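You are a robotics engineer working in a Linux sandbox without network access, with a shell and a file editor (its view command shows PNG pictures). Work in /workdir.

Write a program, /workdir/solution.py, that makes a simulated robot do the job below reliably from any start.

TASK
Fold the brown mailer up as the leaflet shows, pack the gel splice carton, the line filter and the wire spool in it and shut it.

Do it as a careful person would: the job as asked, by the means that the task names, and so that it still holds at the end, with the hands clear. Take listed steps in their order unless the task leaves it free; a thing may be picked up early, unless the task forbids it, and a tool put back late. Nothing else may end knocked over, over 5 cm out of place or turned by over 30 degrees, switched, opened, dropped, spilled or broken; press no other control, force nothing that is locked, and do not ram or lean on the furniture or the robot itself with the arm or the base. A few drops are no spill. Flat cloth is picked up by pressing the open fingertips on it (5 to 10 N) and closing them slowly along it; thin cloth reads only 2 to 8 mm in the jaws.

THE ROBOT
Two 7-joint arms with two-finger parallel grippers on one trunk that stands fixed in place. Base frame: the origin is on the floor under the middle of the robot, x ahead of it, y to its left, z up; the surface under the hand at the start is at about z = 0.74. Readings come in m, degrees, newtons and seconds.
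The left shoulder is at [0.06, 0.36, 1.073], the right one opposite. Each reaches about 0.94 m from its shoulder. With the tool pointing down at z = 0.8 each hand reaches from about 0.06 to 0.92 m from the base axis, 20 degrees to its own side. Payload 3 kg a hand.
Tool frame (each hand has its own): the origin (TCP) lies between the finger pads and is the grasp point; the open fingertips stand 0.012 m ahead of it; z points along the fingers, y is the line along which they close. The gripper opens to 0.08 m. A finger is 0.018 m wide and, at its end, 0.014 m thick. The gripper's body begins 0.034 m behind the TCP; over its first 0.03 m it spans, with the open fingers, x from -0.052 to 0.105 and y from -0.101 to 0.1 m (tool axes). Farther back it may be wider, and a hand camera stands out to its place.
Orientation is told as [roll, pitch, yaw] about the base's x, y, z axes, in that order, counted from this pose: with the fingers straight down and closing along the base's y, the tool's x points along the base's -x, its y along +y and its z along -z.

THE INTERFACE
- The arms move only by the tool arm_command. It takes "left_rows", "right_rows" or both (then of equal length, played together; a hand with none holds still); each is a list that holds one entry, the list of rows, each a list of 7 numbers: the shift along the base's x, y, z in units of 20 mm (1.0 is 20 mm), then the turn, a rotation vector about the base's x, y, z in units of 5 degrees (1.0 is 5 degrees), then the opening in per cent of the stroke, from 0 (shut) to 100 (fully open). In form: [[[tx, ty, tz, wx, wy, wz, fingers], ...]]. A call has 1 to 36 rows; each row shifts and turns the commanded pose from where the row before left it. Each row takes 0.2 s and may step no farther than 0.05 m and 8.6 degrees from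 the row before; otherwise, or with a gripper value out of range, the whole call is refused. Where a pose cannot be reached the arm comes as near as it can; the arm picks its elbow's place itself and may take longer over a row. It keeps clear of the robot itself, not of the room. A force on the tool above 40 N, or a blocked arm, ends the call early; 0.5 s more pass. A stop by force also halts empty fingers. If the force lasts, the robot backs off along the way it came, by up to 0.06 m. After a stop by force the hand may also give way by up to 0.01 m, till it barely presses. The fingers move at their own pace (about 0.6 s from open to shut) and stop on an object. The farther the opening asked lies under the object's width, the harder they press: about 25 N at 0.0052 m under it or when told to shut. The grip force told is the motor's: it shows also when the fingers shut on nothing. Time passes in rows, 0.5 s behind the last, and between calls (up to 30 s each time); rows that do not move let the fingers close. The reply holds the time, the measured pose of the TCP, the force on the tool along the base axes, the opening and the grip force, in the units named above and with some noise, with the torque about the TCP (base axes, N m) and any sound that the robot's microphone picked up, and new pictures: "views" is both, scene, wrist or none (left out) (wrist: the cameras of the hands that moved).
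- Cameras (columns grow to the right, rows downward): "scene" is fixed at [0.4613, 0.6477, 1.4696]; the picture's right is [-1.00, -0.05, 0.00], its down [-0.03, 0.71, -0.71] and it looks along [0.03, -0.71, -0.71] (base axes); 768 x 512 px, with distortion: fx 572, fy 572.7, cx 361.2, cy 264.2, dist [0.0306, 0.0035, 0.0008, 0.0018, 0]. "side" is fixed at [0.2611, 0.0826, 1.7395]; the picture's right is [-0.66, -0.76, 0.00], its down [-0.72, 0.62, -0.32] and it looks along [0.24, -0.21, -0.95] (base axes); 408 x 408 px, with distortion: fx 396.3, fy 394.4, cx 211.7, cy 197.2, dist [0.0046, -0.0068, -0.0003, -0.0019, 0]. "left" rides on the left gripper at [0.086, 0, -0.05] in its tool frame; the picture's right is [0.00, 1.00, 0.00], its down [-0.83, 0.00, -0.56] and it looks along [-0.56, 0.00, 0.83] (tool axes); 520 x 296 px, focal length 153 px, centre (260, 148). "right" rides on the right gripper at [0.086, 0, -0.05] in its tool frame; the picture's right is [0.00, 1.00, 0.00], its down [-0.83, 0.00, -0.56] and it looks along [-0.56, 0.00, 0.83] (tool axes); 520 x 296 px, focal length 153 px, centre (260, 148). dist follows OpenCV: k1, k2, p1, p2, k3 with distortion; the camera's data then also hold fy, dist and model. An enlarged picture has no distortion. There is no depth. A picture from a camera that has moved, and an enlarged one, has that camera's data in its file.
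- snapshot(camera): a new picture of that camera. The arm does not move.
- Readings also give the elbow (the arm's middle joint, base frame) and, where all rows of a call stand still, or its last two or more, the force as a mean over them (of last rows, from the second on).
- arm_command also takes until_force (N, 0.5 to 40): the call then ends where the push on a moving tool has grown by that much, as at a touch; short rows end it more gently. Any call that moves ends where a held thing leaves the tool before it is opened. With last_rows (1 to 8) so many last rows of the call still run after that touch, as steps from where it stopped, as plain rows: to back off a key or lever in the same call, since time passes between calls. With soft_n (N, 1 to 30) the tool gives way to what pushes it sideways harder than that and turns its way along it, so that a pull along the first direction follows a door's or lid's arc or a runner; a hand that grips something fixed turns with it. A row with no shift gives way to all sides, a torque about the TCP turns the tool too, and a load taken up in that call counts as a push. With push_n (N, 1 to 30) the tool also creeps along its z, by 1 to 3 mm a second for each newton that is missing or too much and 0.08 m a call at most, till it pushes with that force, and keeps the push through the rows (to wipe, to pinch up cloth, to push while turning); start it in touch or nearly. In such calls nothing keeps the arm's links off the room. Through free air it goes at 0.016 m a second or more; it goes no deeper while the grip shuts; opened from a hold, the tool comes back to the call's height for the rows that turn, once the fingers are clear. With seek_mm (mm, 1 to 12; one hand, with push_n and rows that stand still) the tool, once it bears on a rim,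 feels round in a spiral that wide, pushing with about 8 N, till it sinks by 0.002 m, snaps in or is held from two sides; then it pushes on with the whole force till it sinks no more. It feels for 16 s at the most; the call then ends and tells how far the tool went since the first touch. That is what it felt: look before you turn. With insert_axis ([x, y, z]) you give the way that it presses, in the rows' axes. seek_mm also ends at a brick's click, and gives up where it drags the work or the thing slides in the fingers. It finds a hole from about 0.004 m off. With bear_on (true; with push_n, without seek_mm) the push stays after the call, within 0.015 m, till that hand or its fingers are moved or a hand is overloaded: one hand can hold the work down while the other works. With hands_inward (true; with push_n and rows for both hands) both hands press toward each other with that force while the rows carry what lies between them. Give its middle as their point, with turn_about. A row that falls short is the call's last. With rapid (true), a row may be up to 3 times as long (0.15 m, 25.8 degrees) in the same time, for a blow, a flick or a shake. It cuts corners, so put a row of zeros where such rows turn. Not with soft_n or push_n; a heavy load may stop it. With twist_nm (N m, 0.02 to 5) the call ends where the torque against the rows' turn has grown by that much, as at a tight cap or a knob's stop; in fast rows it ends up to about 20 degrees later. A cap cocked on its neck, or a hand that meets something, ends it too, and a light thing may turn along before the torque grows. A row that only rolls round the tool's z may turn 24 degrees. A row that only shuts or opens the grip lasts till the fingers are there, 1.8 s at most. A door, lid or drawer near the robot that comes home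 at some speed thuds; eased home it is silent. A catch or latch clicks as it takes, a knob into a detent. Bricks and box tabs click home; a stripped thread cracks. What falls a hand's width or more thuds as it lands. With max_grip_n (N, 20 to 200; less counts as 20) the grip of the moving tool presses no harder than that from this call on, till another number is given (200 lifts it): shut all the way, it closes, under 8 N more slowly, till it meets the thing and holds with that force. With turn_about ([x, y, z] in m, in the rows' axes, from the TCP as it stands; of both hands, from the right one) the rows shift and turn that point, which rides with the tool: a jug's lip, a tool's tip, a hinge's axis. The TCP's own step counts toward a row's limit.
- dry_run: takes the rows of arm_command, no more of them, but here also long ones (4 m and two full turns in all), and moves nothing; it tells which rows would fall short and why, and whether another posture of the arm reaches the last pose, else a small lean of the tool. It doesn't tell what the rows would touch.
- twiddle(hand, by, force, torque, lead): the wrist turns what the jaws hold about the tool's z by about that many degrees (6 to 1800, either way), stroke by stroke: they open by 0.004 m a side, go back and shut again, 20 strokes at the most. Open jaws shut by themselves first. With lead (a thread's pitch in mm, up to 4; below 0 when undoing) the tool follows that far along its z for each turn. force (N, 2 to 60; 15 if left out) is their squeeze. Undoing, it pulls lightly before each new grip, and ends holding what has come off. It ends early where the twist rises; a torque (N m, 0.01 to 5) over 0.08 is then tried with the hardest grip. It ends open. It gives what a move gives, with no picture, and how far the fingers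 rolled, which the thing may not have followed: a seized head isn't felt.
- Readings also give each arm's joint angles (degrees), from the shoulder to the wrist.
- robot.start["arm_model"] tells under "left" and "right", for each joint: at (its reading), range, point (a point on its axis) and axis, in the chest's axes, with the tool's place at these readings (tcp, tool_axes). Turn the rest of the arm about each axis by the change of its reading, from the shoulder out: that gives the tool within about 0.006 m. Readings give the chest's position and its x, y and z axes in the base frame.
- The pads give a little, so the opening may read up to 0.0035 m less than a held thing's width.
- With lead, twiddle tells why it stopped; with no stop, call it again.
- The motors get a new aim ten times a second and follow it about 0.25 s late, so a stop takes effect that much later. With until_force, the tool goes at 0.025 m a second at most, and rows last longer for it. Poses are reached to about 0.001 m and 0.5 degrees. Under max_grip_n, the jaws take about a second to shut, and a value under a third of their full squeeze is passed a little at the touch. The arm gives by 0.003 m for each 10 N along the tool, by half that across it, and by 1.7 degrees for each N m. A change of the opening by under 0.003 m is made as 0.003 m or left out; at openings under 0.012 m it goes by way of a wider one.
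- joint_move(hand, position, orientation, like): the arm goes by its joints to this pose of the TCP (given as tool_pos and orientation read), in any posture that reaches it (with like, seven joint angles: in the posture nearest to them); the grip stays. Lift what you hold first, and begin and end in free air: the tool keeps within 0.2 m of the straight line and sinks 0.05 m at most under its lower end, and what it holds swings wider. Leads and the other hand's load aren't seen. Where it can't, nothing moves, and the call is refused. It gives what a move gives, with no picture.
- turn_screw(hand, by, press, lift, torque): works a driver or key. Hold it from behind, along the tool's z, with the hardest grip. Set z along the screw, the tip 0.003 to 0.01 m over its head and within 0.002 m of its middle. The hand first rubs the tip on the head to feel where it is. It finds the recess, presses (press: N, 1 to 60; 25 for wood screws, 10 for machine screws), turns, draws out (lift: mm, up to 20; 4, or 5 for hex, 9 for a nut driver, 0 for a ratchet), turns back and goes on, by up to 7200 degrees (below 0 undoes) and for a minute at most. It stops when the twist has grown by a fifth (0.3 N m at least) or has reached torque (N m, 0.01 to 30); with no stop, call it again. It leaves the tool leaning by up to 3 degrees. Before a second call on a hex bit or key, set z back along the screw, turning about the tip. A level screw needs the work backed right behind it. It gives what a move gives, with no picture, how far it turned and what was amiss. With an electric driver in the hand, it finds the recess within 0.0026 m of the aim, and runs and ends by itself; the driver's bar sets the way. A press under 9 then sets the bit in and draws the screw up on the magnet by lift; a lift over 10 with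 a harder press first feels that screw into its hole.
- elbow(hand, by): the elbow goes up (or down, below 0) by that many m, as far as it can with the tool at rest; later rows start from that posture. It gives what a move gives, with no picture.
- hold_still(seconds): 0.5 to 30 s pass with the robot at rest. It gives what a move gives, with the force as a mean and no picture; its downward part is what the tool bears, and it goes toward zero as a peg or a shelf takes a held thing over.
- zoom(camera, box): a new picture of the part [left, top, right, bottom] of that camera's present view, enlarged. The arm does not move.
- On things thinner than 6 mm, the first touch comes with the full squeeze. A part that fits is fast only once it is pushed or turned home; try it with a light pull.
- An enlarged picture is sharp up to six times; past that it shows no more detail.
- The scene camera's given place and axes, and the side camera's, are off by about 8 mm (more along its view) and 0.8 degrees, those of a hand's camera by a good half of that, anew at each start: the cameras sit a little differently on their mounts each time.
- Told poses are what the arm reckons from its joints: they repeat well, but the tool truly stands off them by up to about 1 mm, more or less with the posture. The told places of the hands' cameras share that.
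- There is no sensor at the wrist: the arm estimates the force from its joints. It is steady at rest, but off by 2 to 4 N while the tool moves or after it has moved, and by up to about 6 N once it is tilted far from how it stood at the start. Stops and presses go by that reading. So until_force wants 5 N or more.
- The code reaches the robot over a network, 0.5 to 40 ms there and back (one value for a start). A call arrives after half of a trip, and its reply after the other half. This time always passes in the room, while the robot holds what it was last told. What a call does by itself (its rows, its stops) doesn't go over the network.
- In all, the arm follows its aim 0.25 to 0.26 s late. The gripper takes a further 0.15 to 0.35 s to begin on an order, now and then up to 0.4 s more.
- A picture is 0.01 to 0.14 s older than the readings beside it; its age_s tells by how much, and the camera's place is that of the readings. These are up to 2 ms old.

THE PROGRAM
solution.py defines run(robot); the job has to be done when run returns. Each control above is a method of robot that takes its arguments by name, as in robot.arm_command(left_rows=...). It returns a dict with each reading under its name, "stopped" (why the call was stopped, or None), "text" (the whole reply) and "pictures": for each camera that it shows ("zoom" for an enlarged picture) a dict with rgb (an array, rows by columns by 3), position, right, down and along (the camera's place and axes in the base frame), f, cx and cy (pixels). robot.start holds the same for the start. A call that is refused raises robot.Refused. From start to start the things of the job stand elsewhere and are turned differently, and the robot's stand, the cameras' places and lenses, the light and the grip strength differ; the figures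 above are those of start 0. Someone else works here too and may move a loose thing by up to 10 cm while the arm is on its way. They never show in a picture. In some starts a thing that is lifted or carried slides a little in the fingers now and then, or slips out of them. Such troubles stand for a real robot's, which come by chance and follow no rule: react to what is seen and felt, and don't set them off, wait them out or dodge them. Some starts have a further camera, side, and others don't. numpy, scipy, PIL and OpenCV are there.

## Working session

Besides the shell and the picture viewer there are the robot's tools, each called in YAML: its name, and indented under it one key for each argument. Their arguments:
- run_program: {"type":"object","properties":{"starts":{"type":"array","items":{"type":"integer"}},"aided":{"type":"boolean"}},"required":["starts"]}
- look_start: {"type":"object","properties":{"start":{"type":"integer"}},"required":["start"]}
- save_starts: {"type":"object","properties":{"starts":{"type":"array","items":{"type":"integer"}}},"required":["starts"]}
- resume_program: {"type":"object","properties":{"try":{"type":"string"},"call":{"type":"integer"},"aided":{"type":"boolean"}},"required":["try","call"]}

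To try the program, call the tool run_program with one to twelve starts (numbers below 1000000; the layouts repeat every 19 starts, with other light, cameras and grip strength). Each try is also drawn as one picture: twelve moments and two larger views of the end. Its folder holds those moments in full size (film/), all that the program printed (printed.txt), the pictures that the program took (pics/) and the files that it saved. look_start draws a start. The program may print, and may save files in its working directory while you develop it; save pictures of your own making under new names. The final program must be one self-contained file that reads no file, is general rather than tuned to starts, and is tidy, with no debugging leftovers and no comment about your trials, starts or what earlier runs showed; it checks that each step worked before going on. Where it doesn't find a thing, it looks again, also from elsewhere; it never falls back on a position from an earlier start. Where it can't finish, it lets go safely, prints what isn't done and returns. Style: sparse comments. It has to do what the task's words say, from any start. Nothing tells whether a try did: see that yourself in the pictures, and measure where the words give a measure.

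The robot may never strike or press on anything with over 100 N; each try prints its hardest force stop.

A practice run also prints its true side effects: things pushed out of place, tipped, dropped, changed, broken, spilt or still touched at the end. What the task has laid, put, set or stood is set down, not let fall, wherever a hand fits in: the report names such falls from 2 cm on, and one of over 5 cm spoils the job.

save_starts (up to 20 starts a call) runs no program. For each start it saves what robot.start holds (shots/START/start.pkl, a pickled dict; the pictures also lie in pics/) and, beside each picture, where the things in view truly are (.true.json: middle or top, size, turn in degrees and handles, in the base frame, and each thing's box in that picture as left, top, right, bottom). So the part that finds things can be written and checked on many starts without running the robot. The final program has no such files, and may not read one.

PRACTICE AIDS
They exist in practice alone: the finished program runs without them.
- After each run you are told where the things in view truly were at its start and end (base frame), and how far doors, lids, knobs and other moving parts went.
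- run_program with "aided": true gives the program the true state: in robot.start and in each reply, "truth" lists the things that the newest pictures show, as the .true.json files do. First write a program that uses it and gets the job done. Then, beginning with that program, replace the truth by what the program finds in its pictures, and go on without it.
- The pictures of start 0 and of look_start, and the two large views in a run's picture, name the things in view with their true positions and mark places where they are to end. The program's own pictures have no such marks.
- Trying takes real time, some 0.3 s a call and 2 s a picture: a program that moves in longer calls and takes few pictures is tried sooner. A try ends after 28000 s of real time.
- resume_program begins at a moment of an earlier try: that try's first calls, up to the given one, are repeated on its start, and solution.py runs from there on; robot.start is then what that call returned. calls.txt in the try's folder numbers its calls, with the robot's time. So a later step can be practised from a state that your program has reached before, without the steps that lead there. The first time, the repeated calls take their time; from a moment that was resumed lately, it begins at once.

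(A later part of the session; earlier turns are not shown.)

View /workdir/out/s.png

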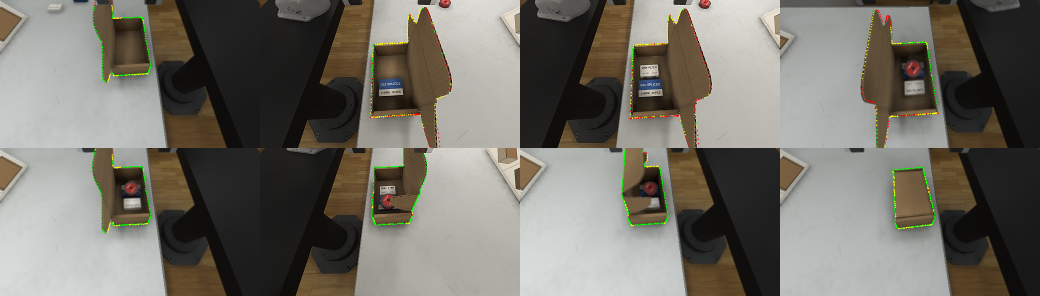

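run_program:
  starts: [0,1,2,3,4,6,10,12,13,15,16,17]
  aided: true

```text
start 0: the program ran to its end; ended at 727 s after 425 calls; force stops 0; side effects: none; picture: runs/061_start0/film.png
truly, at the start (base frame, m): brown mailer middle [0.452, 0.021, 0.741], turned -118.0 degrees; gel splice carton middle [0.517, -0.306, 0.748], turned -95.0 degrees; brown mailer inside top [0.455, 0.02, 0.743], turned -118.0 degrees; line filter middle [0.484, -0.231, 0.749], turned 176.0 degrees; wire spool middle [0.643, 0.288, 0.748], turned 145.0 degrees; brown mailer left inner wall middle [0.544, 0.193, 0.741], turned to -0.0 degrees (shut 90.0, open 0.0); brown mailer left wall top middle [0.527, 0.161, 0.741], turned to -0.0 degrees (shut 90.0, open 0.0); brown mailer left outer wall middle [0.509, 0.129, 0.741], turned to -0.0 degrees (shut 90.0, open 0.0); brown mailer left back ear middle [0.576, 0.077, 0.741], turned to 0.0 degrees (shut 90.0, open 0.0); brown mailer right lid wing middle [0.552, -0.147, 0.741], turned to 0.0 degrees (shut 90.0, open 0.0); brown mailer left lid wing middle [0.648, 0.032, 0.741], turned to 0.0 degrees (shut 90.0, open 0.0); brown mailer left front ear middle [0.429, 0.156, 0.741], turned to -0.0 degrees (shut 90.0, open 0.0); brown mailer tuck flap middle [0.671, -0.096, 0.741], turned to -0.0 degrees (shut 90.0, open 0.0); brown mailer right back ear middle [0.475, -0.113, 0.741], turned to 0.0 degrees (shut 90.0, open 0.0); brown mailer lid middle [0.6, -0.058, 0.741], turned to -0.0 degrees (shut 90.0, open 0.0); brown mailer back wall middle [0.527, -0.019, 0.741], turned to -0.0 degrees (shut 90.0, open 0.0)
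truly, at the end (base frame, m): brown mailer middle [0.427, 0.005, 0.741], turned -86.0 degrees; gel splice carton middle [0.429, -0.016, 0.751], turned -175.0 degrees; brown mailer inside top [0.431, 0.006, 0.743], turned -86.0 degrees; line filter middle [0.425, 0.034, 0.752], turned -176.0 degrees; wire spool middle [0.421, -0.013, 0.768], turned 149.0 degrees; brown mailer left wall top middle [0.421, 0.09, 0.808], turned to 93.0 degrees (shut 90.0, open 0.0); brown mailer lid middle [0.427, 0.005, 0.806], turned to 91.5 degrees (shut 90.0, open 0.0); brown mailer left lid wing middle [0.424, 0.079, 0.782], turned to 96.9 degrees (shut 90.0, open 0.0); brown mailer left inner wall middle [0.421, 0.087, 0.776], turned to 86.4 degrees (shut 90.0, open 0.0); brown mailer left outer wall middle [0.421, 0.094, 0.775], turned to 89.6 degrees (shut 90.0, open 0.0); brown mailer left back ear middle [0.449, 0.092, 0.773], turned to 89.5 degrees (shut 90.0, open 0.0); brown mailer left front ear middle [0.392, 0.088, 0.774], turned to 89.4 degrees (shut 90.0, open 0.0); brown mailer back wall middle [0.478, 0.009, 0.775], turned to 91.0 degrees (shut 90.0, open 0.0); brown mailer right wall top middle [0.433, -0.08, 0.809], turned to 88.9 degrees (shut 90.0, open 0.0); brown mailer tuck flap middle [0.378, 0.002, 0.774], turned to 88.1 degrees (shut 90.0, open 0.0); brown mailer front wall middle [0.375, 0.002, 0.775], turned to 89.3 degrees (shut 90.0, open 0.0)
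truly, parts that move: brown mailer left inner wall turns from 90 (shut) to 0 (open) degrees: -0 at the start, -0 to 110.2 on the way, 86.4 at the end; brown mailer left wall top turns from 90 (shut) to 0 (open) degrees: -0 at the start, -0 to 98 on the way, 93 at the end; brown mailer left outer wall turns from 90 (shut) to 0 (open) degrees: -0 at the start, -0 to 90.4 on the way, 89.6 at the end; brown mailer left back ear turns from 90 (shut) to 0 (open) degrees: 0 at the start, 0 to 153.7 on the way, 89.5 at the end; brown mailer right lid wing turns from 90 (shut) to 0 (open) degrees: 0 at the start, 0 to 161.6 on the way, 94.8 at the end; brown mailer left lid wing turns from 90 (shut) to 0 (open) degrees: 0 at the start, -0.7 to 162.9 on the way, 96.9 at the end; brown mailer left front ear turns from 90 (shut) to 0 (open) degrees: -0 at the start, -11.8 to 154.7 on the way, 89.4 at the end; brown mailer tuck flap turns from 90 (shut) to 0 (open) degrees: -0 at the start, -0.6 to 113.2 on the way, 88.1 at the end
DONE

start 1: the program ran to its end; ended at 584 s after 334 calls; force stops 0; side effects: mailer flap is still touched; picture: runs/061_start1/film.png
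truly, at the start (base frame, m): brown mailer middle [0.363, 0.025, 0.741], turned -101.0 degrees; gel splice carton middle [0.444, -0.267, 0.748], turned 155.0 degrees; brown mailer inside top [0.367, 0.024, 0.743], turned -101.0 degrees; line filter middle [0.573, -0.212, 0.749], turned 142.0 degrees; wire spool middle [0.49, 0.294, 0.748], turned -80.0 degrees; brown mailer left lid wing middle [0.547, 0.093, 0.741], turned to 0.0 degrees (shut 90.0, open 0.0); brown mailer left back ear middle [0.466, 0.115, 0.741], turned to 0.0 degrees (shut 90.0, open 0.0); brown mailer right lid wing middle [0.509, -0.107, 0.741], turned to 0.0 degrees (shut 90.0, open 0.0); brown mailer left inner wall middle [0.4, 0.216, 0.741], turned to -0.0 degrees (shut 90.0, open 0.0); brown mailer left wall top middle [0.393, 0.181, 0.741], turned to -0.0 degrees (shut 90.0, open 0.0); brown mailer left outer wall middle [0.386, 0.145, 0.741], turned to -0.0 degrees (shut 90.0, open 0.0); brown mailer lid middle [0.529, -0.007, 0.741], turned to -0.0 degrees (shut 90.0, open 0.0); brown mailer right back ear middle [0.425, -0.097, 0.741], turned to 0.0 degrees (shut 90.0, open 0.0); brown mailer back wall middle [0.447, 0.009, 0.741], turned to -0.0 degrees (shut 90.0, open 0.0); brown mailer tuck flap middle [0.607, -0.022, 0.741], turned to -0.0 degrees (shut 90.0, open 0.0); brown mailer right inner wall middle [0.326, -0.166, 0.741], turned to -0.0 degrees (shut 90.0, open 0.0)
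truly, at the end (base frame, m): brown mailer middle [0.387, -0.041, 0.741], turned -100.0 degrees; gel splice carton middle [0.384, -0.062, 0.751], turned 171.0 degrees; brown mailer inside top [0.391, -0.042, 0.743], turned -100.0 degrees; line filter middle [0.394, -0.011, 0.752], turned 171.0 degrees; wire spool middle [0.376, -0.063, 0.768], turned -89.0 degrees; brown mailer tuck flap middle [0.401, -0.043, 0.926], turned to 42.9 degrees (shut 90.0, open 0.0); brown mailer right lid wing middle [0.394, -0.119, 0.854], turned to 92.9 degrees (shut 90.0, open 0.0); brown mailer lid middle [0.43, -0.048, 0.858], turned to 6.4 degrees (shut 90.0, open 0.0); brown mailer right wall top middle [0.373, -0.125, 0.809], turned to 89.2 degrees (shut 90.0, open 0.0); brown mailer right inner wall middle [0.374, -0.121, 0.776], turned to 90.2 degrees (shut 90.0, open 0.0); brown mailer right outer wall middle [0.372, -0.128, 0.775], turned to 89.6 degrees (shut 90.0, open 0.0); brown mailer right back ear middle [0.401, -0.13, 0.773], turned to 89.5 degrees (shut 90.0, open 0.0); brown mailer right front ear middle [0.344, -0.12, 0.774], turned to 89.4 degrees (shut 90.0, open 0.0); brown mailer left lid wing middle [0.418, 0.028, 0.854], turned to 97.6 degrees (shut 90.0, open 0.0); brown mailer back wall middle [0.437, -0.05, 0.775], turned to 91.1 degrees (shut 90.0, open 0.0); brown mailer front wall middle [0.336, -0.033, 0.775], turned to 89.5 degrees (shut 90.0, open 0.0)
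truly, parts that move: brown mailer left lid wing turns from 90 (shut) to 0 (open) degrees: 0 at the start, -1 to 163.8 on the way, 97.6 at the end; brown mailer left back ear turns from 90 (shut) to 0 (open) degrees: 0 at the start, 0 to 155.3 on the way, 89.5 at the end; brown mailer right lid wing turns from 90 (shut) to 0 (open) degrees: 0 at the start, 0 to 160.4 on the way, 92.9 at the end; brown mailer left inner wall turns from 90 (shut) to 0 (open) degrees: -0 at the start, -0 to 109.8 on the way, 87.1 at the end; brown mailer left wall top turns from 90 (shut) to 0 (open) degrees: -0 at the start, -0 to 99.3 on the way, 92.2 at the end; brown mailer left outer wall turns from 90 (shut) to 0 (open) degrees: -0 at the start, -0 to 90.4 on the way, 89.6 at the end; brown mailer lid turns from 90 (shut) to 0 (open) degrees: -0 at the start, -11.6 to 8.4 on the way, 6.4 at the end; brown mailer right back ear turns from 90 (shut) to 0 (open) degrees: 0 at the start, 0 to 153 on the way, 89.5 at the end
fold in the left wing: a pose is out of reach
fold in the left wing: a pose is out of reach
fold in the left wing: a pose is out of reach
fold in the left wing: a pose is out of reach
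clear the right hand: a pose is out of reach
TROUBLE 334 Trouble('failed: fold in the left wing') []

start 2: the program ran to its end; ended at 972 s after 542 calls; force stops 1, the hardest at 40 N; side effects: none; picture: runs/061_start2/film.png
truly, at the start (base frame, m): brown mailer middle [0.677, -0.007, 0.741], turned 77.0 degrees; gel splice carton middle [0.495, -0.335, 0.748], turned -173.0 degrees; brown mailer inside top [0.673, -0.006, 0.743], turned 77.0 degrees; line filter middle [0.489, -0.259, 0.749], turned 50.0 degrees; wire spool middle [0.593, 0.19, 0.748], turned 37.0 degrees; brown mailer left inner wall middle [0.634, -0.197, 0.741], turned to -0.0 degrees (shut 90.0, open 0.0); brown mailer left wall top middle [0.642, -0.162, 0.741], turned to -0.0 degrees (shut 90.0, open 0.0); brown mailer left outer wall middle [0.65, -0.126, 0.741], turned to -0.0 degrees (shut 90.0, open 0.0); brown mailer right lid wing middle [0.535, 0.129, 0.741], turned to 0.0 degrees (shut 90.0, open 0.0); brown mailer left back ear middle [0.572, -0.094, 0.741], turned to 0.0 degrees (shut 90.0, open 0.0); brown mailer left front ear middle [0.735, -0.13, 0.741], turned to -0.0 degrees (shut 90.0, open 0.0); brown mailer right back ear middle [0.619, 0.116, 0.741], turned to 0.0 degrees (shut 90.0, open 0.0); brown mailer tuck flap middle [0.435, 0.047, 0.741], turned to -0.0 degrees (shut 90.0, open 0.0); brown mailer lid middle [0.513, 0.03, 0.741], turned to -0.0 degrees (shut 90.0, open 0.0); brown mailer left lid wing middle [0.491, -0.069, 0.741], turned to 0.0 degrees (shut 90.0, open 0.0); brown mailer back wall middle [0.594, 0.012, 0.741], turned to -0.0 degrees (shut 90.0, open 0.0)
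truly, at the end (base frame, m): brown mailer middle [0.465, -0.004, 0.741], turned -86.0 degrees; gel splice carton middle [0.468, -0.027, 0.751], turned -175.0 degrees; brown mailer inside top [0.469, -0.004, 0.743], turned -86.0 degrees; line filter middle [0.463, 0.023, 0.752], turned 5.0 degrees; wire spool middle [0.462, -0.027, 0.768], turned 40.0 degrees; brown mailer left wall top middle [0.458, 0.081, 0.808], turned to 93.3 degrees (shut 90.0, open 0.0); brown mailer lid middle [0.465, -0.004, 0.806], turned to 91.5 degrees (shut 90.0, open 0.0); brown mailer left lid wing middle [0.461, 0.072, 0.782], turned to 91.5 degrees (shut 90.0, open 0.0); brown mailer left inner wall middle [0.459, 0.077, 0.775], turned to 86.1 degrees (shut 90.0, open 0.0); brown mailer left outer wall middle [0.458, 0.084, 0.775], turned to 89.6 degrees (shut 90.0, open 0.0); brown mailer left back ear middle [0.487, 0.083, 0.773], turned to 89.5 degrees (shut 90.0, open 0.0); brown mailer left front ear middle [0.429, 0.079, 0.774], turned to 89.5 degrees (shut 90.0, open 0.0); brown mailer back wall middle [0.516, 0.0, 0.775], turned to 91.0 degrees (shut 90.0, open 0.0); brown mailer right wall top middle [0.471, -0.089, 0.808], turned to 91.1 degrees (shut 90.0, open 0.0); brown mailer tuck flap middle [0.416, -0.008, 0.774], turned to 88.1 degrees (shut 90.0, open 0.0); brown mailer front wall middle [0.413, -0.008, 0.775], turned to 89.3 degrees (shut 90.0, open 0.0)
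truly, parts that move: brown mailer left inner wall turns from 90 (shut) to 0 (open) degrees: -0 at the start, -0 to 111.1 on the way, 86.1 at the end; brown mailer left wall top turns from 90 (shut) to 0 (open) degrees: -0 at the start, -0 to 99.1 on the way, 93.3 at the end; brown mailer left outer wall turns from 90 (shut) to 0 (open) degrees: -0 at the start, -0 to 90.4 on the way, 89.6 at the end; brown mailer right lid wing turns from 90 (shut) to 0 (open) degrees: 0 at the start, 0 to 160.9 on the way, 93.9 at the end; brown mailer left back ear turns from 90 (shut) to 0 (open) degrees: 0 at the start, 0 to 154.5 on the way, 89.5 at the end; brown mailer left front ear turns from 90 (shut) to 0 (open) degrees: -0 at the start, -13.1 to 162.4 on the way, 89.5 at the end; brown mailer right back ear turns from 90 (shut) to 0 (open) degrees: 0 at the start, 0 to 153.3 on the way, 89.5 at the end; brown mailer tuck flap turns from 90 (shut) to 0 (open) degrees: -0 at the start, -0 to 122.6 on the way, 88.1 at the end
raise the front wall: the front fold does not hold
lock the left side: a hand ran into something
DONE

start 3: the program ran to its end; ended at 430 s after 229 calls; force stops 1, the hardest at 40 N; side effects: none; picture: runs/061_start3/film.png
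truly, at the start (base frame, m): brown mailer middle [0.496, -0.047, 0.741], turned 129.0 degrees; gel splice carton middle [0.542, -0.302, 0.748], turned -42.0 degrees; brown mailer inside top [0.493, -0.05, 0.743], turned 129.0 degrees; line filter middle [0.393, -0.323, 0.749], turned 117.0 degrees; wire spool middle [0.645, 0.257, 0.748], turned -103.0 degrees; brown mailer right front ear middle [0.493, 0.089, 0.741], turned to -0.0 degrees (shut 90.0, open 0.0); brown mailer left lid wing middle [0.429, -0.232, 0.741], turned to 0.0 degrees (shut 90.0, open 0.0); brown mailer right outer wall middle [0.419, 0.048, 0.741], turned to -0.0 degrees (shut 90.0, open 0.0); brown mailer right wall top middle [0.396, 0.076, 0.741], turned to -0.0 degrees (shut 90.0, open 0.0); brown mailer right inner wall middle [0.373, 0.104, 0.741], turned to -0.0 degrees (shut 90.0, open 0.0); brown mailer front wall middle [0.562, 0.006, 0.741], turned to 0.0 degrees (shut 90.0, open 0.0); brown mailer left back ear middle [0.499, -0.183, 0.741], turned to 0.0 degrees (shut 90.0, open 0.0); brown mailer right back ear middle [0.363, -0.016, 0.741], turned to 0.0 degrees (shut 90.0, open 0.0); brown mailer tuck flap middle [0.303, -0.204, 0.741], turned to -0.0 degrees (shut 90.0, open 0.0); brown mailer lid middle [0.365, -0.153, 0.741], turned to -0.0 degrees (shut 90.0, open 0.0); brown mailer back wall middle [0.43, -0.101, 0.741], turned to -0.0 degrees (shut 90.0, open 0.0)
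truly, at the end (base frame, m): brown mailer middle [0.374, 0.024, 0.741], turned -74.0 degrees; gel splice carton middle [0.542, -0.302, 0.748], turned -42.0 degrees; brown mailer inside top [0.377, 0.025, 0.743], turned -74.0 degrees; line filter middle [0.393, -0.323, 0.749], turned 117.0 degrees; wire spool middle [0.687, 0.301, 0.748], turned -103.0 degrees; brown mailer tuck flap middle [0.553, 0.076, 0.884], turned to 0.1 degrees (shut 90.0, open 0.0); brown mailer right lid wing middle [0.527, -0.038, 0.828], turned to 6.3 degrees (shut 90.0, open 0.0); brown mailer lid middle [0.5, 0.061, 0.826], turned to 0.8 degrees (shut 90.0, open 0.0); brown mailer left lid wing middle [0.472, 0.158, 0.826], turned to -0.2 degrees (shut 90.0, open 0.0); brown mailer right inner wall middle [0.401, -0.07, 0.81], turned to 62.8 degrees (shut 90.0, open 0.0); brown mailer right wall top middle [0.41, -0.101, 0.797], turned to 49.5 degrees (shut 90.0, open 0.0); brown mailer right back ear middle [0.453, -0.044, 0.78], turned to 85.3 degrees (shut 90.0, open 0.0); brown mailer right outer wall middle [0.404, -0.082, 0.768], turned to 51.0 degrees (shut 90.0, open 0.0); brown mailer left inner wall middle [0.319, 0.211, 0.742], turned to 0.5 degrees (shut 90.0, open 0.0); brown mailer right front ear middle [0.365, -0.067, 0.776], turned to 91.5 degrees (shut 90.0, open 0.0); brown mailer back wall middle [0.445, 0.044, 0.766], turned to 46.1 degrees (shut 90.0, open 0.0)
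truly, parts that move: brown mailer right front ear turns from 90 (shut) to 0 (open) degrees: -0 at the start, -7.5 to 160.4 on the way, 91.5 at the end; brown mailer left lid wing turns from 90 (shut) to 0 (open) degrees: 0 at the start, -1.1 to 1.2 on the way, -0.2 at the end; brown mailer right outer wall turns from 90 (shut) to 0 (open) degrees: -0 at the start, -0 to 90.4 on the way, 51 at the end; brown mailer right wall top turns from 90 (shut) to 0 (open) degrees: -0 at the start, -0 to 91.3 on the way, 49.5 at the end; brown mailer right inner wall turns from 90 (shut) to 0 (open) degrees: -0 at the start, -0 to 110.9 on the way, 62.8 at the end; brown mailer front wall turns from 90 (shut) to 0 (open) degrees: 0 at the start, 0 to 138.6 on the way, 81.9 at the end; brown mailer left back ear turns from 90 (shut) to 0 (open) degrees: 0 at the start, 0 to 154.3 on the way, 89.4 at the end; brown mailer right back ear turns from 90 (shut) to 0 (open) degrees: 0 at the start, 0 to 153.9 on the way, 85.3 at the end
lock the right side: a hand ran into something
lock the right side: the mailer does not look as it should
lock the right side: the mailer does not look as it should
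lock the right side: the mailer does not look as it should
TROUBLE 229 Trouble('failed: lock the right side') []

start 4: the program ran to its end; ended at 665 s after 380 calls; force stops 0; side effects: none; picture: runs/061_start4/film.png
truly, at the start (base frame, m): brown mailer middle [0.464, 0.012, 0.741], turned -88.0 degrees; gel splice carton middle [0.421, -0.313, 0.748], turned -17.0 degrees; brown mailer inside top [0.468, 0.012, 0.743], turned -88.0 degrees; line filter middle [0.62, -0.296, 0.749], turned -141.0 degrees; wire spool middle [0.692, 0.205, 0.748], turned -13.0 degrees; brown mailer left lid wing middle [0.629, 0.118, 0.741], turned to 0.0 degrees (shut 90.0, open 0.0); brown mailer left back ear middle [0.544, 0.122, 0.741], turned to 0.0 degrees (shut 90.0, open 0.0); brown mailer right inner wall middle [0.469, -0.183, 0.741], turned to -0.0 degrees (shut 90.0, open 0.0); brown mailer left inner wall middle [0.458, 0.207, 0.741], turned to -0.0 degrees (shut 90.0, open 0.0); brown mailer left wall top middle [0.459, 0.171, 0.741], turned to -0.0 degrees (shut 90.0, open 0.0); brown mailer lid middle [0.632, 0.017, 0.741], turned to -0.0 degrees (shut 90.0, open 0.0); leaflet middle [0.918, 0.078, 0.873], turned -87.0 degrees; brown mailer left outer wall middle [0.46, 0.134, 0.741], turned to -0.0 degrees (shut 90.0, open 0.0); brown mailer tuck flap middle [0.712, 0.019, 0.741], turned to -0.0 degrees (shut 90.0, open 0.0); brown mailer right wall top middle [0.468, -0.147, 0.741], turned to -0.0 degrees (shut 90.0, open 0.0); splice tray middle [0.685, 0.475, 0.745], turned -1.0 degrees
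truly, at the end (base frame, m): brown mailer middle [0.436, -0.001, 0.741], turned -86.0 degrees; gel splice carton middle [0.434, -0.024, 0.751], turned 5.0 degrees; brown mailer inside top [0.44, 0.0, 0.743], turned -86.0 degrees; line filter middle [0.432, 0.025, 0.752], turned -175.0 degrees; wire spool middle [0.432, -0.023, 0.768], turned -9.0 degrees; brown mailer left wall top middle [0.43, 0.084, 0.808], turned to 92.5 degrees (shut 90.0, open 0.0); brown mailer lid middle [0.437, 0.0, 0.806], turned to 91.5 degrees (shut 90.0, open 0.0); brown mailer left lid wing middle [0.433, 0.073, 0.782], turned to 96.9 degrees (shut 90.0, open 0.0); brown mailer left inner wall middle [0.43, 0.081, 0.776], turned to 86.9 degrees (shut 90.0, open 0.0); brown mailer left outer wall middle [0.43, 0.088, 0.775], turned to 89.6 degrees (shut 90.0, open 0.0); brown mailer left back ear middle [0.458, 0.087, 0.773], turned to 89.5 degrees (shut 90.0, open 0.0); brown mailer left front ear middle [0.401, 0.082, 0.774], turned to 89.4 degrees (shut 90.0, open 0.0); brown mailer back wall middle [0.487, 0.003, 0.775], turned to 91.1 degrees (shut 90.0, open 0.0); brown mailer right wall top middle [0.443, -0.085, 0.808], turned to 91.5 degrees (shut 90.0, open 0.0); brown mailer tuck flap middle [0.388, -0.004, 0.774], turned to 88.1 degrees (shut 90.0, open 0.0); brown mailer front wall middle [0.385, -0.005, 0.775], turned to 89.3 degrees (shut 90.0, open 0.0)
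truly, parts that move: brown mailer left lid wing turns from 90 (shut) to 0 (open) degrees: 0 at the start, 0 to 162.9 on the way, 96.9 at the end; brown mailer left back ear turns from 90 (shut) to 0 (open) degrees: 0 at the start, 0 to 154.3 on the way, 89.5 at the end; brown mailer right inner wall turns from 90 (shut) to 0 (open) degrees: -0 at the start, -0 to 100.2 on the way, 87.9 at the end; brown mailer left inner wall turns from 90 (shut) to 0 (open) degrees: -0 at the start, -0 to 107.6 on the way, 86.9 at the end; brown mailer left wall top turns from 90 (shut) to 0 (open) degrees: -0 at the start, -0 to 99.2 on the way, 92.5 at the end; brown mailer lid turns from 90 (shut) to 0 (open) degrees: -0 at the start, -16.7 to 91.5 on the way, 91.5 at the end; brown mailer left outer wall turns from 90 (shut) to 0 (open) degrees: -0 at the start, -0 to 90.4 on the way, 89.6 at the end; brown mailer tuck flap turns from 90 (shut) to 0 (open) degrees: -0 at the start, -0 to 109.5 on the way, 88.1 at the end
DONE

start 6: the program ran to its end; ended at 488 s after 241 calls; force stops 0; side effects: none; picture: runs/061_start6/film.png
truly, at the start (base frame, m): brown mailer middle [0.552, 0.057, 0.741], turned 109.0 degrees; gel splice carton middle [0.379, -0.243, 0.748], turned -127.0 degrees; brown mailer inside top [0.549, 0.056, 0.743], turned 109.0 degrees; line filter middle [0.649, -0.231, 0.749], turned 94.0 degrees; wire spool middle [0.682, 0.26, 0.748], turned -74.0 degrees; brown mailer right wall top middle [0.501, 0.207, 0.741], turned to -0.0 degrees (shut 90.0, open 0.0); brown mailer right inner wall middle [0.489, 0.241, 0.741], turned to -0.0 degrees (shut 90.0, open 0.0); brown mailer right outer wall middle [0.513, 0.172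, 0.741], turned to -0.0 degrees (shut 90.0, open 0.0); brown mailer right back ear middle [0.438, 0.132, 0.741], turned to 0.0 degrees (shut 90.0, open 0.0); brown mailer right front ear middle [0.597, 0.186, 0.741], turned to -0.0 degrees (shut 90.0, open 0.0); brown mailer right lid wing middle [0.361, 0.099, 0.741], turned to 0.0 degrees (shut 90.0, open 0.0); brown mailer back wall middle [0.472, 0.029, 0.741], turned to -0.0 degrees (shut 90.0, open 0.0); brown mailer front wall middle [0.632, 0.084, 0.741], turned to 0.0 degrees (shut 90.0, open 0.0); brown mailer left inner wall middle [0.615, -0.127, 0.741], turned to -0.0 degrees (shut 90.0, open 0.0); brown mailer left back ear middle [0.508, -0.072, 0.741], turned to 0.0 degrees (shut 90.0, open 0.0); brown mailer lid middle [0.393, 0.002, 0.741], turned to -0.0 degrees (shut 90.0, open 0.0)
truly, at the end (base frame, m): brown mailer middle [0.391, -0.013, 0.742], turned -86.0 degrees; gel splice carton middle [0.538, -0.37, 0.748], turned 180.0 degrees; brown mailer inside top [0.395, -0.012, 0.743], turned -86.0 degrees; line filter middle [0.666, -0.308, 0.749], turned 180.0 degrees; wire spool middle [0.682, 0.26, 0.748], turned -74.0 degrees; brown mailer right front ear middle [0.343, -0.124, 0.773], turned to -0.9 degrees (shut 90.0, open 0.0); brown mailer front wall middle [0.336, -0.016, 0.774], turned to 83.9 degrees (shut 90.0, open 0.0); brown mailer right outer wall middle [0.399, -0.134, 0.742], turned to 0.0 degrees (shut 90.0, open 0.0); brown mailer right wall top middle [0.402, -0.171, 0.742], turned to -0.0 degrees (shut 90.0, open 0.0); brown mailer right inner wall middle [0.404, -0.207, 0.742], turned to -0.0 degrees (shut 90.0, open 0.0); brown mailer left front ear middle [0.329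, 0.091, 0.773], turned to -0.9 degrees (shut 90.0, open 0.0); brown mailer right back ear middle [0.482, -0.114, 0.742], turned to 0.1 degrees (shut 90.0, open 0.0); brown mailer back wall middle [0.476, -0.007, 0.742], turned to 0.0 degrees (shut 90.0, open 0.0); brown mailer left outer wall middle [0.383, 0.109, 0.742], turned to 0.0 degrees (shut 90.0, open 0.0); brown mailer left inner wall middle [0.378, 0.182, 0.742], turned to -0.0 degrees (shut 90.0, open 0.0); brown mailer left wall top middle [0.381, 0.146, 0.742], turned to -0.0 degrees (shut 90.0, open 0.0)
truly, parts that move: brown mailer right wall top turns from 90 (shut) to 0 (open) degrees: -0 at the start, -0 to -0 on the way, -0 at the end; brown mailer right inner wall turns from 90 (shut) to 0 (open) degrees: -0 at the start, -0 to -0 on the way, -0 at the end; brown mailer right outer wall turns from 90 (shut) to 0 (open) degrees: -0 at the start, -0 to -0 on the way, 0 at the end; brown mailer right back ear turns from 90 (shut) to 0 (open) degrees: 0 at the start, 0 to 0.1 on the way, 0.1 at the end; brown mailer right front ear turns from 90 (shut) to 0 (open) degrees: -0 at the start, -13.2 to -0 on the way, -0.9 at the end; brown mailer right lid wing turns from 90 (shut) to 0 (open) degrees: 0 at the start, 0 to 0 on the way, 0 at the end; brown mailer back wall turns from 90 (shut) to 0 (open) degrees: -0 at the start, -0 to 0.1 on the way, 0 at the end; brown mailer front wall turns from 90 (shut) to 0 (open) degrees: 0 at the start, 0 to 141.4 on the way, 83.9 at the end
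raise the front wall: the line filter cannot be gripped
raise the front wall: the line filter cannot be gripped
raise the front wall: a pose is out of reach
raise the front wall: a pose is out of reach
clear the right hand: a pose is out of reach
TROUBLE 241 Trouble('failed: raise the front wall') []

start 10: the program ran to its end; ended at 779 s after 461 calls; force stops 1, the hardest at 40 N; side effects: none; picture: runs/061_start10/film.png
truly, at the start (base frame, m): brown mailer middle [0.421, 0.092, 0.741], turned -62.0 degrees; gel splice carton middle [0.367, -0.145, 0.748], turned 25.0 degrees; brown mailer inside top [0.424, 0.094, 0.743], turned -62.0 degrees; line filter middle [0.559, -0.144, 0.749], turned 36.0 degrees; wire spool middle [0.703, 0.313, 0.748], turned 7.0 degrees; brown mailer left lid wing middle [0.521, 0.261, 0.741], turned to 0.0 degrees (shut 90.0, open 0.0); brown mailer right inner wall middle [0.513, -0.079, 0.741], turned to -0.0 degrees (shut 90.0, open 0.0); brown mailer left back ear middle [0.444, 0.227, 0.741], turned to 0.0 degrees (shut 90.0, open 0.0); brown mailer tuck flap middle [0.64, 0.209, 0.741], turned to -0.0 degrees (shut 90.0, open 0.0); brown mailer lid middle [0.569, 0.172, 0.741], turned to -0.0 degrees (shut 90.0, open 0.0); brown mailer right wall top middle [0.496, -0.048, 0.741], turned to -0.0 degrees (shut 90.0, open 0.0); brown mailer back wall middle [0.496, 0.132, 0.741], turned to -0.0 degrees (shut 90.0, open 0.0); brown mailer left wall top middle [0.346, 0.232, 0.741], turned to -0.0 degrees (shut 90.0, open 0.0); brown mailer left inner wall middle [0.329, 0.264, 0.741], turned to -0.0 degrees (shut 90.0, open 0.0); brown mailer right outer wall middle [0.478, -0.015, 0.741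], turned to -0.0 degrees (shut 90.0, open 0.0); brown mailer left outer wall middle [0.363, 0.2, 0.741], turned to -0.0 degrees (shut 90.0, open 0.0)
truly, at the end (base frame, m): brown mailer middle [0.458, 0.013, 0.741], turned -102.0 degrees; gel splice carton middle [0.454, -0.011, 0.751], turned -13.0 degrees; brown mailer inside top [0.462, 0.013, 0.743], turned -102.0 degrees; line filter middle [0.467, 0.039, 0.752], turned -11.0 degrees; wire spool middle [0.45, -0.01, 0.768], turned -6.0 degrees; brown mailer left lid wing middle [0.5, 0.08, 0.858], turned to 97.0 degrees (shut 90.0, open 0.0); brown mailer right lid wing middle [0.469, -0.065, 0.858], turned to 95.9 degrees (shut 90.0, open 0.0); brown mailer left wall top middle [0.476, 0.097, 0.808], turned to 92.2 degrees (shut 90.0, open 0.0); brown mailer right wall top middle [0.44, -0.07, 0.809], turned to 90.2 degrees (shut 90.0, open 0.0); brown mailer left front ear middle [0.448, 0.103, 0.774], turned to 89.6 degrees (shut 90.0, open 0.0); brown mailer left outer wall middle [0.477, 0.1, 0.775], turned to 89.6 degrees (shut 90.0, open 0.0); brown mailer left inner wall middle [0.475, 0.093, 0.776], turned to 87.2 degrees (shut 90.0, open 0.0); brown mailer right outer wall middle [0.439, -0.073, 0.775], turned to 89.6 degrees (shut 90.0, open 0.0); brown mailer right back ear middle [0.468, -0.076, 0.773], turned to 89.5 degrees (shut 90.0, open 0.0); brown mailer left back ear middle [0.504, 0.091, 0.773], turned to 89.5 degrees (shut 90.0, open 0.0); brown mailer right inner wall middle [0.441, -0.066, 0.776], turned to 89.1 degrees (shut 90.0, open 0.0)
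truly, parts that move: brown mailer left lid wing turns from 90 (shut) to 0 (open) degrees: 0 at the start, -0.5 to 163.4 on the way, 97 at the end; brown mailer right inner wall turns from 90 (shut) to 0 (open) degrees: -0 at the start, -0 to 109.3 on the way, 89.1 at the end; brown mailer left back ear turns from 90 (shut) to 0 (open) degrees: 0 at the start, 0 to 156.6 on the way, 89.5 at the end; brown mailer tuck flap turns from 90 (shut) to 0 (open) degrees: -0 at the start, -0.7 to 69.8 on the way, 34.3 at the end; brown mailer lid turns from 90 (shut) to 0 (open) degrees: -0 at the start, -14.9 to 8.1 on the way, 0.1 at the end; brown mailer right wall top turns from 90 (shut) to 0 (open) degrees: -0 at the start, -0 to 95.8 on the way, 90.2 at the end; brown mailer back wall turns from 90 (shut) to 0 (open) degrees: -0 at the start, -0.3 to 91.8 on the way, 90.1 at the end; brown mailer left wall top turns from 90 (shut) to 0 (open) degrees: -0 at the start, -0 to 99.3 on the way, 92.2 at the end
lock the left side: a hand ran into something
fold in the left wing: a pose is out of reach
fold in the left wing: the tuck flap is not in the fingers
fold in the left wing: a pose is out of reach
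fold in the left wing: the tuck flap is not in the fingers
TROUBLE 461 Trouble('failed: fold in the left wing') []

start 12: the program ran to its end; ended at 775 s after 430 calls; force stops 0; side effects: none; picture: runs/061_start12/film.png
truly, at the start (base frame, m): brown mailer middle [0.554, 0.042, 0.741], turned 148.0 degrees; gel splice carton middle [0.696, -0.29, 0.748], turned 11.0 degrees; brown mailer inside top [0.552, 0.039, 0.743], turned 148.0 degrees; line filter middle [0.555, -0.294, 0.749], turned 88.0 degrees; wire spool middle [0.606, 0.26, 0.748], turned -86.0 degrees; brown mailer right front ear middle [0.506, 0.17, 0.741], turned to -0.0 degrees (shut 90.0, open 0.0); brown mailer front wall middle [0.598, 0.114, 0.741], turned to 0.0 degrees (shut 90.0, open 0.0); brown mailer right outer wall middle [0.45, 0.106, 0.741], turned to -0.0 degrees (shut 90.0, open 0.0); brown mailer right wall top middle [0.419, 0.126, 0.741], turned to -0.0 degrees (shut 90.0, open 0.0); brown mailer left front ear middle [0.689, 0.057, 0.741], turned to -0.0 degrees (shut 90.0, open 0.0); brown mailer right inner wall middle [0.388, 0.145, 0.741], turned to -0.0 degrees (shut 90.0, open 0.0); brown mailer left lid wing middle [0.552, -0.154, 0.741], turned to 0.0 degrees (shut 90.0, open 0.0); brown mailer right back ear middle [0.418, 0.028, 0.741], turned to 0.0 degrees (shut 90.0, open 0.0); brown mailer left outer wall middle [0.658, -0.022, 0.741], turned to -0.0 degrees (shut 90.0, open 0.0); brown mailer back wall middle [0.509, -0.03, 0.741], turned to -0.0 degrees (shut 90.0, open 0.0); brown mailer left back ear middle [0.601, -0.085, 0.741], turned to 0.0 degrees (shut 90.0, open 0.0)
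truly, at the end (base frame, m): brown mailer middle [0.437, 0.002, 0.741], turned -87.0 degrees; gel splice carton middle [0.438, -0.018, 0.751], turned 3.0 degrees; brown mailer inside top [0.441, 0.002, 0.743], turned -87.0 degrees; line filter middle [0.436, 0.031, 0.752], turned 3.0 degrees; wire spool middle [0.431, -0.02, 0.768], turned -82.0 degrees; brown mailer left wall top middle [0.431, 0.087, 0.808], turned to 91.3 degrees (shut 90.0, open 0.0); brown mailer lid middle [0.437, 0.002, 0.806], turned to 91.5 degrees (shut 90.0, open 0.0); brown mailer left lid wing middle [0.434, 0.077, 0.782], turned to 93.5 degrees (shut 90.0, open 0.0); brown mailer left inner wall middle [0.432, 0.083, 0.776], turned to 88.1 degrees (shut 90.0, open 0.0); brown mailer left outer wall middle [0.431, 0.09, 0.775], turned to 89.6 degrees (shut 90.0, open 0.0); brown mailer left back ear middle [0.46, 0.088, 0.773], turned to 89.5 degrees (shut 90.0, open 0.0); brown mailer left front ear middle [0.402, 0.085, 0.774], turned to 89.5 degrees (shut 90.0, open 0.0); brown mailer back wall middle [0.487, 0.005, 0.775], turned to 91.0 degrees (shut 90.0, open 0.0); brown mailer right wall top middle [0.442, -0.084, 0.808], turned to 91.8 degrees (shut 90.0, open 0.0); brown mailer tuck flap middle [0.388, -0.001, 0.774], turned to 88.1 degrees (shut 90.0, open 0.0); brown mailer front wall middle [0.385, -0.002, 0.775], turned to 89.3 degrees (shut 90.0, open 0.0)
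truly, parts that move: brown mailer right front ear turns from 90 (shut) to 0 (open) degrees: -0 at the start, -16.5 to 156 on the way, 89.5 at the end; brown mailer front wall turns from 90 (shut) to 0 (open) degrees: 0 at the start, 0 to 142.4 on the way, 89.3 at the end; brown mailer right outer wall turns from 90 (shut) to 0 (open) degrees: -0 at the start, -0 to 90.4 on the way, 89.6 at the end; brown mailer right wall top turns from 90 (shut) to 0 (open) degrees: -0 at the start, -0.2 to 97.3 on the way, 91.8 at the end; brown mailer left front ear turns from 90 (shut) to 0 (open) degrees: -0 at the start, -16.5 to 162.6 on the way, 89.5 at the end; brown mailer right inner wall turns from 90 (shut) to 0 (open) degrees: -0 at the start, -0.3 to 100.8 on the way, 87.6 at the end; brown mailer left lid wing turns from 90 (shut) to 0 (open) degrees: 0 at the start, -1.6 to 157.4 on the way, 93.5 at the end; brown mailer right back ear turns from 90 (shut) to 0 (open) degrees: 0 at the start, 0 to 153.7 on the way, 89.5 at the end
pack the gel splice carton: the gel splice carton is not in the mailer
DONE

start 13: the program ran to its end; ended at 608 s after 366 calls; force stops 1, the hardest at 40 N; side effects: none; picture: runs/061_start13/film.png
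truly, at the start (base frame, m): brown mailer middle [0.418, 0.014, 0.741], turned -123.0 degrees; gel splice carton middle [0.407, -0.345, 0.748], turned 72.0 degrees; brown mailer inside top [0.422, 0.012, 0.743], turned -123.0 degrees; line filter middle [0.496, -0.265, 0.749], turned 28.0 degrees; wire spool middle [0.519, 0.321, 0.748], turned 153.0 degrees; brown mailer left inner wall middle [0.525, 0.178, 0.741], turned to -0.0 degrees (shut 90.0, open 0.0); brown mailer left wall top middle [0.505, 0.148, 0.741], turned to -0.0 degrees (shut 90.0, open 0.0); brown mailer left outer wall middle [0.485, 0.117, 0.741], turned to -0.0 degrees (shut 90.0, open 0.0); brown mailer tuck flap middle [0.626, -0.121, 0.741], turned to -0.0 degrees (shut 90.0, open 0.0); brown mailer right lid wing middle [0.504, -0.162, 0.741], turned to 0.0 degrees (shut 90.0, open 0.0); brown mailer left back ear middle [0.547, 0.059, 0.741], turned to 0.0 degrees (shut 90.0, open 0.0); brown mailer left front ear middle [0.407, 0.15, 0.741], turned to -0.0 degrees (shut 90.0, open 0.0); brown mailer lid middle [0.56, -0.078, 0.741], turned to -0.0 degrees (shut 90.0, open 0.0); brown mailer left lid wing middle [0.615, 0.008, 0.741], turned to 0.0 degrees (shut 90.0, open 0.0); leaflet middle [0.804, -0.035, 0.873], turned -82.0 degrees; brown mailer right back ear middle [0.43, -0.121, 0.741], turned to 0.0 degrees (shut 90.0, open 0.0)
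truly, at the end (base frame, m): brown mailer middle [0.403, -0.01, 0.741], turned -88.0 degrees; gel splice carton middle [0.579, -0.368, 0.748], turned 0.0 degrees; brown mailer inside top [0.406, -0.01, 0.743], turned -88.0 degrees; line filter middle [0.496, -0.265, 0.749], turned 28.0 degrees; wire spool middle [0.519, 0.321, 0.748], turned 153.0 degrees; brown mailer left lid wing middle [0.45, 0.093, 0.858], turned to -0.5 degrees (shut 90.0, open 0.0); brown mailer right lid wing middle [0.454, -0.11, 0.858], turned to 7.2 degrees (shut 90.0, open 0.0); brown mailer left wall top middle [0.397, 0.118, 0.798], turned to 53.7 degrees (shut 90.0, open 0.0); brown mailer left inner wall middle [0.399, 0.086, 0.808], turned to 62.0 degrees (shut 90.0, open 0.0); brown mailer right wall top middle [0.406, -0.096, 0.808], turned to 92.1 degrees (shut 90.0, open 0.0); brown mailer left outer wall middle [0.398, 0.099, 0.768], turned to 51.7 degrees (shut 90.0, open 0.0); brown mailer right outer wall middle [0.406, -0.099, 0.775], turned to 89.6 degrees (shut 90.0, open 0.0); brown mailer right front ear middle [0.377, -0.097, 0.774], turned to 89.4 degrees (shut 90.0, open 0.0); brown mailer right inner wall middle [0.406, -0.092, 0.776], turned to 87.3 degrees (shut 90.0, open 0.0); brown mailer left front ear middle [0.37, 0.073, 0.774], turned to 90.4 degrees (shut 90.0, open 0.0); brown mailer right back ear middle [0.435, -0.094, 0.774], turned to 89.5 degrees (shut 90.0, open 0.0)
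truly, parts that move: brown mailer left inner wall turns from 90 (shut) to 0 (open) degrees: -0 at the start, -0 to 111 on the way, 62 at the end; brown mailer left wall top turns from 90 (shut) to 0 (open) degrees: -0 at the start, -0 to 99.2 on the way, 53.7 at the end; brown mailer left outer wall turns from 90 (shut) to 0 (open) degrees: -0 at the start, -0 to 90.4 on the way, 51.7 at the end; brown mailer tuck flap turns from 90 (shut) to 0 (open) degrees: -0 at the start, -0 to -0 on the way, -0 at the end; brown mailer right lid wing turns from 90 (shut) to 0 (open) degrees: 0 at the start, 0 to 10.7 on the way, 7.2 at the end; brown mailer left back ear turns from 90 (shut) to 0 (open) degrees: 0 at the start, 0 to 156.1 on the way, 89.9 at the end; brown mailer left front ear turns from 90 (shut) to 0 (open) degrees: -0 at the start, -19.3 to 159.7 on the way, 90.4 at the end; brown mailer lid turns from 90 (shut) to 0 (open) degrees: -0 at the start, -12.8 to 4.2 on the way, 1.3 at the end
lock the left side: a hand ran into something
lock the left side: a pose is out of reach
lock the left side: a pose is out of reach
lock the left side: a pose is out of reach
TROUBLE 366 Trouble('failed: lock the left side') []

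start 15: the program ran to its end; ended at 692 s after 456 calls; force stops 4, the hardest at 40 N; side effects: none; picture: runs/061_start15/film.png
truly, at the start (base frame, m): brown mailer middle [0.395, 0.077, 0.741], turned -111.0 degrees; gel splice carton middle [0.376, -0.209, 0.748], turned -162.0 degrees; brown mailer inside top [0.398, 0.076, 0.743], turned -111.0 degrees; line filter middle [0.497, -0.186, 0.749], turned 131.0 degrees; wire spool middle [0.569, 0.371, 0.748], turned -2.0 degrees; brown mailer left back ear middle [0.511, 0.148, 0.741], turned to 0.0 degrees (shut 90.0, open 0.0); brown mailer left inner wall middle [0.464, 0.259, 0.741], turned to -0.0 degrees (shut 90.0, open 0.0); brown mailer left lid wing middle [0.588, 0.112, 0.741], turned to 0.0 degrees (shut 90.0, open 0.0); brown mailer left wall top middle [0.451, 0.226, 0.741], turned to -0.0 degrees (shut 90.0, open 0.0); brown mailer left outer wall middle [0.438, 0.191, 0.741], turned to -0.0 degrees (shut 90.0, open 0.0); brown mailer right lid wing middle [0.515, -0.078, 0.741], turned to 0.0 degrees (shut 90.0, open 0.0); brown mailer tuck flap middle [0.626, -0.011, 0.741], turned to -0.0 degrees (shut 90.0, open 0.0); brown mailer back wall middle [0.474, 0.047, 0.741], turned to -0.0 degrees (shut 90.0, open 0.0); brown mailer lid middle [0.552, 0.017, 0.741], turned to -0.0 degrees (shut 90.0, open 0.0); brown mailer right back ear middle [0.434, -0.053, 0.741], turned to 0.0 degrees (shut 90.0, open 0.0); brown mailer left front ear middle [0.355, 0.207, 0.741], turned to -0.0 degrees (shut 90.0, open 0.0)
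truly, at the end (base frame, m): brown mailer middle [0.429, 0.02, 0.741], turned -88.0 degrees; gel splice carton middle [0.594, -0.266, 0.748], turned 180.0 degrees; brown mailer inside top [0.433, 0.02, 0.743], turned -88.0 degrees; line filter middle [0.692, -0.187, 0.749], turned 180.0 degrees; wire spool middle [0.569, 0.371, 0.748], turned -2.0 degrees; brown mailer left lid wing middle [0.476, 0.124, 0.858], turned to 0.7 degrees (shut 90.0, open 0.0); brown mailer right lid wing middle [0.481, -0.079, 0.858], turned to 5.7 degrees (shut 90.0, open 0.0); brown mailer right wall top middle [0.432, -0.065, 0.808], turned to 91.8 degrees (shut 90.0, open 0.0); brown mailer left wall top middle [0.426, 0.105, 0.808], turned to 93.3 degrees (shut 90.0, open 0.0); brown mailer right outer wall middle [0.432, -0.068, 0.775], turned to 89.6 degrees (shut 90.0, open 0.0); brown mailer left outer wall middle [0.425, 0.109, 0.775], turned to 89.6 degrees (shut 90.0, open 0.0); brown mailer right front ear middle [0.403, -0.066, 0.774], turned to 89.5 degrees (shut 90.0, open 0.0); brown mailer right inner wall middle [0.431, -0.061, 0.776], turned to 87.5 degrees (shut 90.0, open 0.0); brown mailer left front ear middle [0.397, 0.104, 0.774], turned to 89.5 degrees (shut 90.0, open 0.0); brown mailer left inner wall middle [0.426, 0.102, 0.775], turned to 86.0 degrees (shut 90.0, open 0.0); brown mailer left back ear middle [0.454, 0.106, 0.773], turned to 89.5 degrees (shut 90.0, open 0.0)
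truly, parts that move: brown mailer left back ear turns from 90 (shut) to 0 (open) degrees: 0 at the start, 0 to 154.2 on the way, 89.5 at the end; brown mailer left inner wall turns from 90 (shut) to 0 (open) degrees: -0 at the start, -0 to 113.1 on the way, 86 at the end; brown mailer left lid wing turns from 90 (shut) to 0 (open) degrees: 0 at the start, 0 to 1.3 on the way, 0.7 at the end; brown mailer left wall top turns from 90 (shut) to 0 (open) degrees: -0 at the start, -0 to 99 on the way, 93.3 at the end; brown mailer left outer wall turns from 90 (shut) to 0 (open) degrees: -0 at the start, -0 to 90.4 on the way, 89.6 at the end; brown mailer right lid wing turns from 90 (shut) to 0 (open) degrees: 0 at the start, 0 to 9.3 on the way, 5.7 at the end; brown mailer tuck flap turns from 90 (shut) to 0 (open) degrees: -0 at the start, -0 to -0 on the way, -0 at the end; brown mailer back wall turns from 90 (shut) to 0 (open) degrees: -0 at the start, -0.3 to 91.1 on the way, 90.7 at the end
lock the left side: a hand ran into something
lock the left side: a hand ran into something
lock the left side: a hand ran into something
lock the left side: a hand ran into something
TROUBLE 456 Trouble('failed: lock the left side') []

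start 16: the program ran to its end; ended at 364 s after 171 calls; force stops 0; side effects: none; picture: runs/061_start16/film.png
truly, at the start (base frame, m): brown mailer middle [0.371, 0.151, 0.741], turned -97.0 degrees; gel splice carton middle [0.404, -0.166, 0.748], turned 101.0 degrees; brown mailer inside top [0.375, 0.151, 0.743], turned -97.0 degrees; line filter middle [0.595, -0.056, 0.749], turned 125.0 degrees; wire spool middle [0.582, 0.331, 0.748], turned -114.0 degrees; brown mailer left inner wall middle [0.396, 0.344, 0.741], turned to -0.0 degrees (shut 90.0, open 0.0); splice tray middle [0.585, 0.575, 0.745], turned -1.0 degrees; brown mailer left back ear middle [0.468, 0.247, 0.741], turned to 0.0 degrees (shut 90.0, open 0.0); brown mailer left wall top middle [0.391, 0.309, 0.741], turned to -0.0 degrees (shut 90.0, open 0.0); brown mailer left lid wing middle [0.551, 0.23, 0.741], turned to 0.0 degrees (shut 90.0, open 0.0); brown mailer left outer wall middle [0.387, 0.272, 0.741], turned to -0.0 degrees (shut 90.0, open 0.0); splice tray middle [0.585, 0.66, 0.745], turned 2.0 degrees; brown mailer right lid wing middle [0.524, 0.029, 0.741], turned to 0.0 degrees (shut 90.0, open 0.0); tray lid middle [0.76, 0.575, 0.752], turned 0.0 degrees; brown mailer left front ear middle [0.302, 0.269, 0.741], turned to -0.0 degrees (shut 90.0, open 0.0); brown mailer lid middle [0.538, 0.129, 0.741], turned to -0.0 degrees (shut 90.0, open 0.0)
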